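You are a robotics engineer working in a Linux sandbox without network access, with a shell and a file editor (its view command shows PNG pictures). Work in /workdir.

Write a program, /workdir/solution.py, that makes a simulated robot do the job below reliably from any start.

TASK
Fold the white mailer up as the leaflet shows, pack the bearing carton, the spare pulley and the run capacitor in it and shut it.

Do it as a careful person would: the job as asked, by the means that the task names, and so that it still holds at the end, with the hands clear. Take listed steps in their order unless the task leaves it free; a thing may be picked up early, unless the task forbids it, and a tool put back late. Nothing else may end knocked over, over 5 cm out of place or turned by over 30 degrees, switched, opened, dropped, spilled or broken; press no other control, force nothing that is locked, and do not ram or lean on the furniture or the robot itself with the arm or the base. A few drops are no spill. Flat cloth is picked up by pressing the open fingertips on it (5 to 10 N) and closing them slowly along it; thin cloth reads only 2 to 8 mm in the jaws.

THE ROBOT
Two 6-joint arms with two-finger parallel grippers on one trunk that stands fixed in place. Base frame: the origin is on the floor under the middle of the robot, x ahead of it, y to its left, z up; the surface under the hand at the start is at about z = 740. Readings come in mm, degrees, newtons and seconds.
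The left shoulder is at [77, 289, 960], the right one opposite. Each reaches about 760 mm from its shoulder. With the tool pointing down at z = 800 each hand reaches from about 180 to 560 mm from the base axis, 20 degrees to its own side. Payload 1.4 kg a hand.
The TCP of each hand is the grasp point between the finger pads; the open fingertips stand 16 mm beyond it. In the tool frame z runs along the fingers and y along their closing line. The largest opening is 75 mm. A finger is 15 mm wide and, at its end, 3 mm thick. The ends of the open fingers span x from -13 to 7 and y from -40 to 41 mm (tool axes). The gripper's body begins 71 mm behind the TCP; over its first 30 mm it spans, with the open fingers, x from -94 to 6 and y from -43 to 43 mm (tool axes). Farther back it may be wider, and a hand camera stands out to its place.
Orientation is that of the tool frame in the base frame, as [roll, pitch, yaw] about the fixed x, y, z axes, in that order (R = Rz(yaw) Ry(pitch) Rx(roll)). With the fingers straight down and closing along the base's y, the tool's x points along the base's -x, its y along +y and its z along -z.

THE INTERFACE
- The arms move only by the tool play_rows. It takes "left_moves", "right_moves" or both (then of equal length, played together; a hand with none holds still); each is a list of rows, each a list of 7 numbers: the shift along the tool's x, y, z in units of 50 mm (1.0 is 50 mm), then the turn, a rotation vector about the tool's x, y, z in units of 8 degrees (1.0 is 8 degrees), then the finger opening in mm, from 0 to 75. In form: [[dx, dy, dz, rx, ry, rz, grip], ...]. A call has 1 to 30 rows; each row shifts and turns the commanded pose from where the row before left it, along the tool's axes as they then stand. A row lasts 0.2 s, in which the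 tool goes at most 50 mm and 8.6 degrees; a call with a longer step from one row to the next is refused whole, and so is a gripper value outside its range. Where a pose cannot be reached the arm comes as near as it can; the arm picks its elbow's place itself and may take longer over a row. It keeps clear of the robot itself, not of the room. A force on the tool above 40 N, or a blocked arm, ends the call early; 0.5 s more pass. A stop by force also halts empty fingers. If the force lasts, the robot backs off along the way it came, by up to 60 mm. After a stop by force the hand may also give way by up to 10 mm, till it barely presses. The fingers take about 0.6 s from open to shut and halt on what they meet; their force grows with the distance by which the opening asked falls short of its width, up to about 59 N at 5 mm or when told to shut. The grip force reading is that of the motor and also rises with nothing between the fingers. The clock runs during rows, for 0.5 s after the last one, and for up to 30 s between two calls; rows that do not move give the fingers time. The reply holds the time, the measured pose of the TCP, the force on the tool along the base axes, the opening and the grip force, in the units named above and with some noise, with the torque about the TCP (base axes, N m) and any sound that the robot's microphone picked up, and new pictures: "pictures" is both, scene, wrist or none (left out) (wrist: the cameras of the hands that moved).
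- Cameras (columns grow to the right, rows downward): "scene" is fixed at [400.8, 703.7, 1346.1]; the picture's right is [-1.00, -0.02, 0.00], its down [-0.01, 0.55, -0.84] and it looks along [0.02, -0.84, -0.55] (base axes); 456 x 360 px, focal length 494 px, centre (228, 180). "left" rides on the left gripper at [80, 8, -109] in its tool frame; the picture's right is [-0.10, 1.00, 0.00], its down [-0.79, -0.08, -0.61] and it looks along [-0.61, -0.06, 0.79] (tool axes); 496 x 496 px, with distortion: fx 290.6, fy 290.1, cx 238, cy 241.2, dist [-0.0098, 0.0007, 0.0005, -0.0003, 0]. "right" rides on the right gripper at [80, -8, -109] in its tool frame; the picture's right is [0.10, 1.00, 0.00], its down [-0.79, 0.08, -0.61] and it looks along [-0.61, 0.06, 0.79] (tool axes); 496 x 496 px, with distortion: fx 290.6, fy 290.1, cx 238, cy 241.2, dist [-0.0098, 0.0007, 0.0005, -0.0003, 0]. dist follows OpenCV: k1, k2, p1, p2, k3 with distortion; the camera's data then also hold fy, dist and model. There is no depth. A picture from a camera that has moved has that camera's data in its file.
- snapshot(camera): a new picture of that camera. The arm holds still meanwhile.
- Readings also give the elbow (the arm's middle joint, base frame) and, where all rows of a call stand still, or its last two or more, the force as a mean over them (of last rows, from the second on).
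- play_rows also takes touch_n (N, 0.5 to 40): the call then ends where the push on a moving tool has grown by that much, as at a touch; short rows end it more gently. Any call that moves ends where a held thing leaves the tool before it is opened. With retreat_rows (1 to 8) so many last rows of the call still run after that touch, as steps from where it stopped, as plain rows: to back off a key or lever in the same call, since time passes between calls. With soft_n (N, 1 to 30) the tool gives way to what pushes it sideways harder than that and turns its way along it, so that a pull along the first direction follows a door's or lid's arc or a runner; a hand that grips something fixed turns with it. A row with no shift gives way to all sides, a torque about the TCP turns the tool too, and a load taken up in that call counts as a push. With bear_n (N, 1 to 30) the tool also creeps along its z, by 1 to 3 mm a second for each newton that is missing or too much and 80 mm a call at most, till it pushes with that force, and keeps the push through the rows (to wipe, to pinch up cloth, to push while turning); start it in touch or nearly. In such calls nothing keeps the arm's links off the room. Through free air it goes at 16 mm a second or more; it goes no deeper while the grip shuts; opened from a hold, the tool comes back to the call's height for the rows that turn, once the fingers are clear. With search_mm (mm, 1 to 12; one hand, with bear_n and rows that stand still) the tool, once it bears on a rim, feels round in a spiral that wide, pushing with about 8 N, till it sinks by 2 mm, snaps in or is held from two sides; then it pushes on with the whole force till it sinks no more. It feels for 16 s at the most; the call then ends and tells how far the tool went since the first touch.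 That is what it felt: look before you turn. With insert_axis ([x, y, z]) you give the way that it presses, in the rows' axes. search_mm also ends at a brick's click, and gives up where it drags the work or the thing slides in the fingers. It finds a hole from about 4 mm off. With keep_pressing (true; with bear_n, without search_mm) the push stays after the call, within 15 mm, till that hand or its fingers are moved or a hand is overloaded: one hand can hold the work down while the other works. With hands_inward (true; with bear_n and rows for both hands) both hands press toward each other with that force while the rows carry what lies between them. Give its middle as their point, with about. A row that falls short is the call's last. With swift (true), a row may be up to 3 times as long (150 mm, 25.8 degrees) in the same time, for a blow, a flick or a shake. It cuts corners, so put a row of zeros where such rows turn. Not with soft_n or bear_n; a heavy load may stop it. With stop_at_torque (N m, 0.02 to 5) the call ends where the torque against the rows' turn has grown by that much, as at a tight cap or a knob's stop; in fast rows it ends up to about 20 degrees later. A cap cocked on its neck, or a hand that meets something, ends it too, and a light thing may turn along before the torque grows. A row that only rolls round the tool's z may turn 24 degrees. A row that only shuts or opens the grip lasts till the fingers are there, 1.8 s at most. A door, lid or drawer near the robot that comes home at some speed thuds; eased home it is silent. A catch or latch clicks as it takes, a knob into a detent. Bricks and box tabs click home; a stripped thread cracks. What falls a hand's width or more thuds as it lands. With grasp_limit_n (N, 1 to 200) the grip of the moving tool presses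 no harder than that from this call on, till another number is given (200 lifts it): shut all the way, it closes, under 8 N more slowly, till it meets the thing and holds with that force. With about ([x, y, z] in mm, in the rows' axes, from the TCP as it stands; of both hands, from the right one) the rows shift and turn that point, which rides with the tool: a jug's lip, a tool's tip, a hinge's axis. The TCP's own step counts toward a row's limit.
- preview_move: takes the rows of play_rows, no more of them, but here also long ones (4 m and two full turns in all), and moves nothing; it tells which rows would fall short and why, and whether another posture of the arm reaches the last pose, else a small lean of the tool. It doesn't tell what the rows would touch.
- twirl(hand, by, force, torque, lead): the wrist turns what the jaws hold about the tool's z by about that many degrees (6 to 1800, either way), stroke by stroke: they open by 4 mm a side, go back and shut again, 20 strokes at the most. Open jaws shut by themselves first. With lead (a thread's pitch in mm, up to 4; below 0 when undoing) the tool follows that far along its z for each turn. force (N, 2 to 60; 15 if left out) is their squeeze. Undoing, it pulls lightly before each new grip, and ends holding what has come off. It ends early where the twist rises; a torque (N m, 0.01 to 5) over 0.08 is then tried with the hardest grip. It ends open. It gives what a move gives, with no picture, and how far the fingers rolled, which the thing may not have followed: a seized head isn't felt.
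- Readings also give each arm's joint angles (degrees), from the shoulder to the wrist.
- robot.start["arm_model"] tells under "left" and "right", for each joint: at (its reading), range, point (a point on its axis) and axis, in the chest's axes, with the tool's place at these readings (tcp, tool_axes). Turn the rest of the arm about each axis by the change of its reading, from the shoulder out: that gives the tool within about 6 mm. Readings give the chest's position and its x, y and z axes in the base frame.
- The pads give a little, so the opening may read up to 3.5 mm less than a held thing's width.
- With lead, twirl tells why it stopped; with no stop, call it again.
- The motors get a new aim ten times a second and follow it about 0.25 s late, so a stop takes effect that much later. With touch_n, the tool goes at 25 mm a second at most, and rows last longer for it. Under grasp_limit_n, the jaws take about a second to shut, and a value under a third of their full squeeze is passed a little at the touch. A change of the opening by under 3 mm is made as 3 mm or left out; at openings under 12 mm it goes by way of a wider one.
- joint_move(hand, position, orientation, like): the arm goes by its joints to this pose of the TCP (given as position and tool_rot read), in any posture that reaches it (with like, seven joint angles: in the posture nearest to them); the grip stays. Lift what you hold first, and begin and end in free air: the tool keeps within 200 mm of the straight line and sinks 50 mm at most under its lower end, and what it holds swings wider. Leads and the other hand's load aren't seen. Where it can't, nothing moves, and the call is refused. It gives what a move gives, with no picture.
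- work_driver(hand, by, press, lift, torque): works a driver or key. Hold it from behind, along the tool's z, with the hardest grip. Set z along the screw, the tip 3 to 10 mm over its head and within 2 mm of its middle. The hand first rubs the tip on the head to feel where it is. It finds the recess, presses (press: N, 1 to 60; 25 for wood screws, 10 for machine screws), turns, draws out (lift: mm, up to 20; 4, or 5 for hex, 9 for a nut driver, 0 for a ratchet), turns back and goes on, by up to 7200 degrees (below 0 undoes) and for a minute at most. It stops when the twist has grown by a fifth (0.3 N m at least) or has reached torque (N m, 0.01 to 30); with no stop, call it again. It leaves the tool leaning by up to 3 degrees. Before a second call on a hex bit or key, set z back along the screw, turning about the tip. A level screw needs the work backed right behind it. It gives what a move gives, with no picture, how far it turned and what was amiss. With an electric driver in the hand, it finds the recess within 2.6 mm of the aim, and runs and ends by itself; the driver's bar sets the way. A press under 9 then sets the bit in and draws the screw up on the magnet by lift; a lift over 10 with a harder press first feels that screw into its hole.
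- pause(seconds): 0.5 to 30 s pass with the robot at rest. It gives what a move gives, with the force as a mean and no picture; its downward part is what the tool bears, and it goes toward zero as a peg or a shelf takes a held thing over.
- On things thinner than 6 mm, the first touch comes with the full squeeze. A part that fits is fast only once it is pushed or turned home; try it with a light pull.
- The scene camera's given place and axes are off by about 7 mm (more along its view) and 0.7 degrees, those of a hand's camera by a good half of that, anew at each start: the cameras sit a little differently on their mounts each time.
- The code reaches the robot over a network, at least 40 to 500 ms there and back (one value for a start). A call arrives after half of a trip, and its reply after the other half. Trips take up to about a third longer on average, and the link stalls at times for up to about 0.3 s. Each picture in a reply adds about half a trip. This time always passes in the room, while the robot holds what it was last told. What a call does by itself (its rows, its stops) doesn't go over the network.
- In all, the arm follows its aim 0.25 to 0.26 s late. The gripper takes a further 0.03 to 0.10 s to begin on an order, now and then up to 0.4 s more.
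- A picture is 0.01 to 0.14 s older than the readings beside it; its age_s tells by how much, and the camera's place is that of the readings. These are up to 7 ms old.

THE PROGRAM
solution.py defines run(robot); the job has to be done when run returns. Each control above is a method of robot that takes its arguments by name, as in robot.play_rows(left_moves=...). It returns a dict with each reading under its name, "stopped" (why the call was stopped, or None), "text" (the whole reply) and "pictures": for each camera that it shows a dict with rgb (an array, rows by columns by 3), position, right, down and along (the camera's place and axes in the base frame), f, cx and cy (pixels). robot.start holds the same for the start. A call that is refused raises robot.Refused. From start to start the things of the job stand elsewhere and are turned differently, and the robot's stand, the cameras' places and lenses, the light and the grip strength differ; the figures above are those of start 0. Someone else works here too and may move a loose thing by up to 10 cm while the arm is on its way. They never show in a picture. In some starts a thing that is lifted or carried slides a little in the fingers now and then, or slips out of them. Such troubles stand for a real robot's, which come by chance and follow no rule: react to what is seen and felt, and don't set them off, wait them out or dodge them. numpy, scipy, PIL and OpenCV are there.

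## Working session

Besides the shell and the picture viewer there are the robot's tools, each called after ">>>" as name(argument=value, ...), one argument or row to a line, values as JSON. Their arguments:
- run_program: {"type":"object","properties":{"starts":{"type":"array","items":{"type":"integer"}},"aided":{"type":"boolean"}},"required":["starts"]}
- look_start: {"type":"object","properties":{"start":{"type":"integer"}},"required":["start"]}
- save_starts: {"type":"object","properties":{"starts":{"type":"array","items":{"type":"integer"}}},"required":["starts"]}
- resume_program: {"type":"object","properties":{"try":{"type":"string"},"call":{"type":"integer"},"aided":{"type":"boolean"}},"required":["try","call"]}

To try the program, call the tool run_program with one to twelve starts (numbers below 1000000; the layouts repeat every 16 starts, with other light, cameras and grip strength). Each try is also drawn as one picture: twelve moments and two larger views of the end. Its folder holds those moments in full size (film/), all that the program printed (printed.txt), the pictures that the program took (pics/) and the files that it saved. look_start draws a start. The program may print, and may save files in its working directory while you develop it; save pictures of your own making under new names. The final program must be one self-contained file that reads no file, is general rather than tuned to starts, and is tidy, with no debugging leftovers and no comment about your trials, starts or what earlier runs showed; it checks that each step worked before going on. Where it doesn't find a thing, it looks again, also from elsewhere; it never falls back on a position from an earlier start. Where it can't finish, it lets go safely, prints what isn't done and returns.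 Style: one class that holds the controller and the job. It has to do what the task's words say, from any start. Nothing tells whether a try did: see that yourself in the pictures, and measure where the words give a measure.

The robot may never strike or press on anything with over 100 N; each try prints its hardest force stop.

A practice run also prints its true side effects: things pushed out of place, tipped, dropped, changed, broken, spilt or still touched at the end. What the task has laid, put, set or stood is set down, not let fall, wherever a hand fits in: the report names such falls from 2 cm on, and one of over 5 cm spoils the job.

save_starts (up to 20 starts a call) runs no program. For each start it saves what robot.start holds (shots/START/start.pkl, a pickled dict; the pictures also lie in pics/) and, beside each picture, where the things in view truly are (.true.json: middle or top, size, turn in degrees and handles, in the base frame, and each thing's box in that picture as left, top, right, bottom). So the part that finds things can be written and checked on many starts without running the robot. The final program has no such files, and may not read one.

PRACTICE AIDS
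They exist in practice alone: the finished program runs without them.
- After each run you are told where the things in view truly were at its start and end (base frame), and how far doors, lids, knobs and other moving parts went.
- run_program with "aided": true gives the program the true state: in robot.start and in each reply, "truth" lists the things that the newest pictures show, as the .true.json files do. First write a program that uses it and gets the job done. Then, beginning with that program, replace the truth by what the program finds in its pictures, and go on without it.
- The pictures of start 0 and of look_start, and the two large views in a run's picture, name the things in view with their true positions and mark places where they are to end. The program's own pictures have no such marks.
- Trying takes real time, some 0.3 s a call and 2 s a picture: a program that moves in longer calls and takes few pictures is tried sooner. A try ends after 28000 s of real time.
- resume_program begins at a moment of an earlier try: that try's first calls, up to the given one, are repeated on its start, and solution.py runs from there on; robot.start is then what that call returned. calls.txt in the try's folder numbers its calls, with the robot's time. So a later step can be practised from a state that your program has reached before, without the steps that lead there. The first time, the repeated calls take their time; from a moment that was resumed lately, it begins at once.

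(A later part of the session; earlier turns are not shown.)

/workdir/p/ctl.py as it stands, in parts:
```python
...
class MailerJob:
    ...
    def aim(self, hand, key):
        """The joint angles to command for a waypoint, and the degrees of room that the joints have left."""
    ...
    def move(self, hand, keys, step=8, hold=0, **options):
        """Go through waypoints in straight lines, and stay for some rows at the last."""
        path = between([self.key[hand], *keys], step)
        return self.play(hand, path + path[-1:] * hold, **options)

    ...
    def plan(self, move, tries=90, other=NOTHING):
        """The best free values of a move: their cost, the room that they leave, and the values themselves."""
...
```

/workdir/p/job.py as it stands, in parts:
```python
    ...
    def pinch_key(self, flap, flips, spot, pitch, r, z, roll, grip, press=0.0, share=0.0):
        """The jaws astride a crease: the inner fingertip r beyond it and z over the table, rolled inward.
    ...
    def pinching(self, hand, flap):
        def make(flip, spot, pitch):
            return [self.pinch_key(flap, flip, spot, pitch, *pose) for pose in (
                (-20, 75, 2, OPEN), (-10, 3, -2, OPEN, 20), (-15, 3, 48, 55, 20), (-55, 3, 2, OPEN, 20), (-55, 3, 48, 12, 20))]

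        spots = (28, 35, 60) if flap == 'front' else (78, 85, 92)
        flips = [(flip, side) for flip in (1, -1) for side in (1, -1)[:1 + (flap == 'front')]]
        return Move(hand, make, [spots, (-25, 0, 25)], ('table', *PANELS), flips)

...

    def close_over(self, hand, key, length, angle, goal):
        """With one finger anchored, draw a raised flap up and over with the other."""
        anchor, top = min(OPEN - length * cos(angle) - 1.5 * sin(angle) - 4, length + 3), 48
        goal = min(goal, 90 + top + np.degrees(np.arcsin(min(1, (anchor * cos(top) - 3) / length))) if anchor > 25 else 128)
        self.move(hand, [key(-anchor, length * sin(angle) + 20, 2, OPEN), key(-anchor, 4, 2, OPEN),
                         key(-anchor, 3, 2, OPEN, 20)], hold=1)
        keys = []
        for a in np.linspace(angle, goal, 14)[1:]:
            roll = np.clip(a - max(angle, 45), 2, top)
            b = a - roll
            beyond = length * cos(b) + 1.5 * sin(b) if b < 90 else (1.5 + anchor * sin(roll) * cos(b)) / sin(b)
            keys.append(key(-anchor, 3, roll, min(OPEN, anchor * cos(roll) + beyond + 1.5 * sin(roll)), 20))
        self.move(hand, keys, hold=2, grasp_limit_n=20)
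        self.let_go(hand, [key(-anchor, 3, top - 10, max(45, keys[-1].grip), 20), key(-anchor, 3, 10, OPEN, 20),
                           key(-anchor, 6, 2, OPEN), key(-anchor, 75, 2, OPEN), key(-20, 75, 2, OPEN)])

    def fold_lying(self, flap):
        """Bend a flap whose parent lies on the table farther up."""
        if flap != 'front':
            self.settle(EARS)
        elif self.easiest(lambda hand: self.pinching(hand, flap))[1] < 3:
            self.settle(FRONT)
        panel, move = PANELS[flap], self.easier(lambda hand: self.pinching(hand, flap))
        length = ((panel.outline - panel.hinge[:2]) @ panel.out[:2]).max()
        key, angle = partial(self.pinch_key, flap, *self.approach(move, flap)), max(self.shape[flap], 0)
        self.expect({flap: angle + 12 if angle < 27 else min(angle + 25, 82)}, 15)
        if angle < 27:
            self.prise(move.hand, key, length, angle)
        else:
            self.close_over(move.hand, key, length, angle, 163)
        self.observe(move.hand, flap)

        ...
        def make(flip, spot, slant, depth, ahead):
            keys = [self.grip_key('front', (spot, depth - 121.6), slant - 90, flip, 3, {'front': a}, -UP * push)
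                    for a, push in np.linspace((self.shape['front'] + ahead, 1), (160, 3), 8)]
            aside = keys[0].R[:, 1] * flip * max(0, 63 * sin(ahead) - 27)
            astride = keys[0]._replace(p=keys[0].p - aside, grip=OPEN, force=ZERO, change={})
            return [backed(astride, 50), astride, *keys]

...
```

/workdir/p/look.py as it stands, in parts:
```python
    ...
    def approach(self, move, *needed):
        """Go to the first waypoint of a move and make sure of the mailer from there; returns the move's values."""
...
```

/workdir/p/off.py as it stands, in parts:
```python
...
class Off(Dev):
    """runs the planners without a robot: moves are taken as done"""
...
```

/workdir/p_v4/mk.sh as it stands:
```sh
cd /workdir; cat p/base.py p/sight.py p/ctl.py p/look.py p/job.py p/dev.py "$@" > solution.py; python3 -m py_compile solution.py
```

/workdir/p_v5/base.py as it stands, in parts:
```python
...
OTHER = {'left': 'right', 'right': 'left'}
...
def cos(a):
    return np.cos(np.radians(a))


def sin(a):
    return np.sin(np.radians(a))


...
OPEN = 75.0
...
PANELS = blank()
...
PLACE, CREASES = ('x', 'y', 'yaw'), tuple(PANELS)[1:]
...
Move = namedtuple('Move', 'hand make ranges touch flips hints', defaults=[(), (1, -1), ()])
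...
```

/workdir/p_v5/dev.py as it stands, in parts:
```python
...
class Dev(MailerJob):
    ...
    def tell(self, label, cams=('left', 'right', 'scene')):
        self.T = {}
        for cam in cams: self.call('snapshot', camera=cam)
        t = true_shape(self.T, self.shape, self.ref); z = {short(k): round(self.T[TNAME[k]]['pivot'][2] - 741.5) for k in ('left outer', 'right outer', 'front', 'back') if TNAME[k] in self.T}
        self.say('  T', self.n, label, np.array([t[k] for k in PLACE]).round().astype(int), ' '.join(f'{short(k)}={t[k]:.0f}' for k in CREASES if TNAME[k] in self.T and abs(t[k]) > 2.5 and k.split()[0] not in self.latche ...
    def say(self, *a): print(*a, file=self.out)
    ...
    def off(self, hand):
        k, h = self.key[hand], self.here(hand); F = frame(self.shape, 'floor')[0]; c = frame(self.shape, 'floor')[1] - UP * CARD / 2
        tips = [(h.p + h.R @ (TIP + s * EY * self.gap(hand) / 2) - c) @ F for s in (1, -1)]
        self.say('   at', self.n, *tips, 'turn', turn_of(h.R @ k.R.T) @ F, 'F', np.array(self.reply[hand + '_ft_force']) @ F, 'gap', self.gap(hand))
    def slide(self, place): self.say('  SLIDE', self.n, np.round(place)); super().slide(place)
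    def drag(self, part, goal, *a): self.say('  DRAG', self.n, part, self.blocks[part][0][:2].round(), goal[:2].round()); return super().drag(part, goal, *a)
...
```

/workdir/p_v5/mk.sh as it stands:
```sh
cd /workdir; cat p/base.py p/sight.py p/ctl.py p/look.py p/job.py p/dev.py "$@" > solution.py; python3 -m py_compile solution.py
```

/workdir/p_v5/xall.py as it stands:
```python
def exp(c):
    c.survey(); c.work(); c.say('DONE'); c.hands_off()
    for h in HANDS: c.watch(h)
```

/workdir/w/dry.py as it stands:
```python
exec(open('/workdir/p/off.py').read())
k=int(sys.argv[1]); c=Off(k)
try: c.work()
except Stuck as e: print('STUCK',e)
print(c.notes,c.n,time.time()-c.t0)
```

```bash
cd /workdir && cat > w/t14.py <<'E'
exec(open('/workdir/p/off.py').read())
c=Off(0,True,False); c.blocks={}
c.shape.update(front=85)
for place in [(364,-165,-136),(364,-180,-140),(356,-150,-124),(350,-200,-130),(380,-200,-130),(380,-150,-120),(340,-150,-120),(364,-220,-140)]:
    c.shape.update(zip(PLACE,place))
    for flap in ('right back ear','left back ear'):
        m=c.pinching('right',flap); b=c.plan(m,200)
        print(place,flap[:5],np.round(b[:2]),b[2][0],np.round(b[2][1:]),[round(c.aim('right',k)[1]) for k in m.make(*b[2])], c.aim('right',m.make(*b[2])[4])[0].round() )
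E
python3 w/t14.py
```

```text
(364, -165, -136) right [41.  3.] (-1, 1) [ 89. -25.] [26, 4, 15, 17, 3] [ 22.  74. -25.  72. -34.  75.]
(364, -165, -136) left  [ 0. 15.] (1, 1) [85.  0.] [20, 15, 47, 31, 38] [ -4.  45.  47. -20.  23.  49.]
(364, -180, -140) right [42.  3.] (-1, 1) [ 89. -25.] [25, 3, 15, 16, 3] [ 19.  73. -23.  71. -34.  76.]
(364, -180, -140) left  [ 0. 19.] (1, 1) [85.  0.] [22, 19, 44, 33, 35] [ -7.  44.  49. -22.  23.  50.]
(356, -150, -124) right [12.  5.] (-1, 1) [ 88. -23.] [30, 5, 19, 18, 6] [ 26.  74. -25.  69. -35.  68.]
(356, -150, -124) left  [ 0. 12.] (1, 1) [85.  0.] [17, 12, 50, 30, 44] [  0.  47.  39. -12.  27.  41.]
(350, -200, -130) right [8. 5.] (-1, 1) [ 87. -13.] [30, 6, 16, 22, 5] [ 15.  72. -23.  69. -31.  67.]
(350, -200, -130) left  [ 0. 24.] (1, 1) [85.  0.] [24, 24, 48, 34, 40] [ -9.  44.  43. -13.  28.  37.]
(380, -200, -130) right [6. 7.] (-1, 1) [ 85. -21.] [38, 10, 20, 25, 7] [ 17.  74. -27.  69. -35.  65.]
(380, -200, -130) left  [ 0. 10.] (1, 1) [85.  0.] [15, 10, 48, 28, 48] [-9. 48. 35. -9. 28. 38.]
(380, -150, -120) right [8. 6.] (-1, 1) [ 87. -24.] [43, 15, 21, 28, 6] [ 26.  77. -32.  70. -37.  63.]
(380, -150, -120) left  [1. 9.] (1, 1) [85. -8.] [14, 9, 49, 28, 48] [  2.  48.  37. -15.  24.  42.]
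(340, -150, -120) right [10.  5.] (-1, 1) [ 88. -16.] [30, 5, 17, 18, 5] [ 26.  73. -25.  69. -33.  66.]
(340, -150, -120) left  [ 0. 19.] (1, 1) [85.  0.] [22, 19, 47, 32, 39] [  1.  46.  40. -11.  28.  37.]
(364, -220, -140) right [32.  3.] (-1, 1) [ 90. -17.] [30, 3, 15, 22, 4] [ 10.  73. -24.  70. -31.  70.]
(364, -220, -140) left  [ 0. 22.] (1, 1) [85.  0.] [24, 22, 46, 34, 39] [-14.  44.  46. -17.  26.  43.]
```

```bash
cd /workdir && python3 - <<'E'
import re
s=open('p/job.py').read()
s=s.replace("""        def make(flip, spot, pitch):
            return [self.pinch_key(flap, flip, spot, pitch, *pose) for pose in (
                (-20, 75, 2, OPEN), (-10, 3, -2, OPEN, 20), (-15, 3, 48, 55, 20), (-55, 3, 2, OPEN, 20), (-55, 3, 48, 12, 20))]
""","""        def make(flip, spot, pitch, top):
            return [self.pinch_key(flap, flip, spot, pitch, *pose) for pose in (
                (-20, 75, 2, OPEN), (-10, 3, -2, OPEN, 20), (-15, 3, 48, 55, 20), (-55, 3, 2, OPEN, 20), (-55, 3, top, 12, 20))]
""")
s=s.replace("return Move(hand, make, [spots, (-25, 0, 25)], ('table', *PANELS), flips)","return Move(hand, make, [spots, (-25, 0, 25), (36, 48, 48)], ('table', *PANELS), flips)")
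s=s.replace("""    def close_over(self, hand, key, length, angle, goal):
        \"\"\"With one finger anchored, draw a raised flap up and over with the other.\"\"\"
        anchor, top = min(OPEN - length * cos(angle) - 1.5 * sin(angle) - 4, length + 3), 48
        goal = min(goal, 90 + top""","""    def close_over(self, hand, key, length, angle, top):
        \"\"\"With one finger anchored, draw a raised flap up and over with the other, while the hand rolls up to an angle.\"\"\"
        anchor = min(OPEN - length * cos(angle) - 1.5 * sin(angle) - 4, length + 3)
        goal = min(163, 90 + top""")
s=s.replace("""        key, angle = partial(self.pinch_key, flap, *self.approach(move, flap)), max(self.shape[flap], 0)
""","""        *stance, top = self.approach(move, flap)
        key, angle = partial(self.pinch_key, flap, *stance), max(self.shape[flap], 0)
""")
s=s.replace("self.close_over(move.hand, key, length, angle, 163)","self.close_over(move.hand, key, length, angle, top)")
open('p/job.py','w').write(s)
E
python3 w/t14.py
```

```text
(364, -165, -136) right [13.  6.] (-1, 1) [ 86. -14.  41.] [33, 6, 7, 25, 6] [ 17.  70. -23.  69. -26.  71.]
(364, -165, -136) left  [ 0. 15.] (1, 1) [85.  0. 48.] [20, 15, 47, 31, 38] [ -4.  45.  47. -20.  23.  49.]
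(364, -180, -140) right [30.  3.] (-1, 1) [ 89. -25.  46.] [25, 3, 15, 16, 7] [ 18.  70. -19.  68. -33.  75.]
(364, -180, -140) left  [ 0. 19.] (1, 1) [85.  0. 48.] [22, 19, 44, 33, 35] [ -7.  44.  49. -22.  23.  50.]
(356, -150, -124) right [6. 7.] (-1, 1) [ 85. -18.  45.] [32, 7, 14, 21, 7] [ 24.  73. -25.  69. -32.  67.]
(356, -150, -124) left  [ 0. 12.] (1, 1) [85.  0. 48.] [17, 12, 50, 30, 44] [  0.  47.  39. -12.  27.  41.]
(350, -200, -130) right [2. 7.] (-1, 1) [ 85. -11.  46.] [31, 7, 15, 23, 7] [ 15.  71. -21.  67. -29.  66.]
(350, -200, -130) left  [ 0. 24.] (1, 1) [85.  0. 48.] [24, 24, 48, 34, 40] [ -9.  44.  43. -13.  28.  37.]
(380, -200, -130) right [5. 7.] (-1, 1) [ 85. -18.  46.] [40, 13, 16, 29, 7] [ 16.  74. -27.  69. -33.  64.]
(380, -200, -130) left  [ 0. 10.] (1, 1) [85.  0. 48.] [15, 10, 48, 28, 48] [-9. 48. 35. -9. 28. 38.]
(380, -150, -120) right [6. 7.] (-1, 1) [ 85. -22.  46.] [43, 16, 18, 29, 7] [ 25.  77. -32.  70. -35.  62.]
(380, -150, -120) left  [1. 8.] (1, 1) [83. -7. 48.] [13, 8, 49, 28, 49] [  2.  49.  36. -13.  24.  41.]
(340, -150, -120) right [3. 7.] (-1, 1) [ 85. -14.  46.] [30, 7, 15, 20, 7] [ 25.  72. -24.  68. -31.  65.]
(340, -150, -120) left  [ 0. 19.] (1, 1) [85.  0. 48.] [22, 19, 47, 32, 39] [  1.  46.  40. -11.  28.  37.]
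(364, -220, -140) right [5. 7.] (-1, 1) [ 85. -11.  44.] [33, 7, 11, 26, 7] [  8.  70. -21.  68. -27.  68.]
(364, -220, -140) left  [ 0. 22.] (1, 1) [85.  0. 48.] [24, 22, 46, 34, 39] [-14.  44.  46. -17.  26.  43.]
```

```bash
cd /workdir && python3 w/dry.py 4 2>&1 | grep -v "^==" | cut -c1-170 | sed -n 1,200p | grep -n -A4 "rolling" | head -60
```

```text
23:  plan r rolling [2503.1  -10.5] -1 [40.  40.  50.  51.4]
24-     [ 19.  44.  35. -49.  20.  36.] room 39 {'besi': -14}
25-     [ 22.  48.  34. -52.  18.  37.] room 36 {'table': 2, 'besi': -1}
26-     [ 27.  49.  33. -52.  14.  40.] room 36 {'table': 2}
27:TROUBLE make the first side wall no room rolling
28-  DRAG 176 spare pulley [397. 460.] [427. 505.]
29-  plan l dragging [ 0.  37.1] 1 [ 0. 22. 22.]
30-  SLIDE 184 [388. 195. -84.]
31-  plan l sliding [ 0.  37.5] 1 [0. 0.]
--
33:  plan r rolling [27.3  9.6] -1 [31.5 40.  46.1 42.5]
34-  plan r holding_side [ 0.  14.5] -1 [-5. 25.]
35:  plan l rolling [1.  7.5] 1 [ 1.3 52.4 22.4 37.6]
36-  SLIDE 261 [396. 135. -84.]
37-  plan l sliding [ 0.  35.5] 1 [0. 0.]
38-  plan l carrying [11.8 11.4] (315, -1) [38.8  3.9]
39-  plan l carrying [75.2  3.8] (180, -1) [18.3  0.8]
--
48:['slide[348,75,-52]', 'slide[364,150,-48]', 'drag b 417>498', 'slide[396,180,-76]', 'TROUBLE make the first side wall: no room rolling', 'drag s 428>470', 'slide[388,195,
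```

```bash
cd /workdir && python3 - <<'E'
s=open('p/dev.py').read()
s=s.replace("""    def slide(self, place): self.say('  SLIDE'""","""    def move(self, hand, keys, **o):
        r = super().move(hand, keys, **o); f = sys._getframe(1)
        if f.f_code.co_name == 'roll_side' and self.T and f.f_locals.get('_', 0) == 0 and f.f_locals.get('i', 0) in (0, 1, 3) and len(keys) != 2 and not isinstance(self, globals().get('Off', int)):
            self.tell(f"roll{f.f_locals.get('i', '')}", (OTHER[hand], hand))
        return r
    def slide(self, place): self.say('  SLIDE'""")
open('p/dev.py','w').write(s)
E
grep -n "self.move(.*, [0-9]" p/*.py | head; sh p/mk.sh p/xall.py && cp -r p p_v6
```

```text
p/ctl.py:274:            self.move(hand, [backed(self.key[hand], 15, 15)])
p/job.py:31:        self.move(hand, [key(-anchor, height + 25, start, OPEN), key(-anchor, 4, start, OPEN),
p/job.py:42:            self.move(hand, [rolled(a) for a in (*np.linspace(start, top, 7)[1:], top, *np.linspace(top, min(top, 25), 4))])
p/job.py:50:        self.move(hand, [key(-anchor, length * sin(angle) + 20, 2, OPEN), key(-anchor, 4, 2, OPEN),
p/job.py:478:        self.move(move.hand, [backed(pick, 10, 25), pick], step=12, hold=1)
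p/job.py:529:        self.move(hand, [backed(keys[1], 0, 8), keys[1]], hold=1)
```

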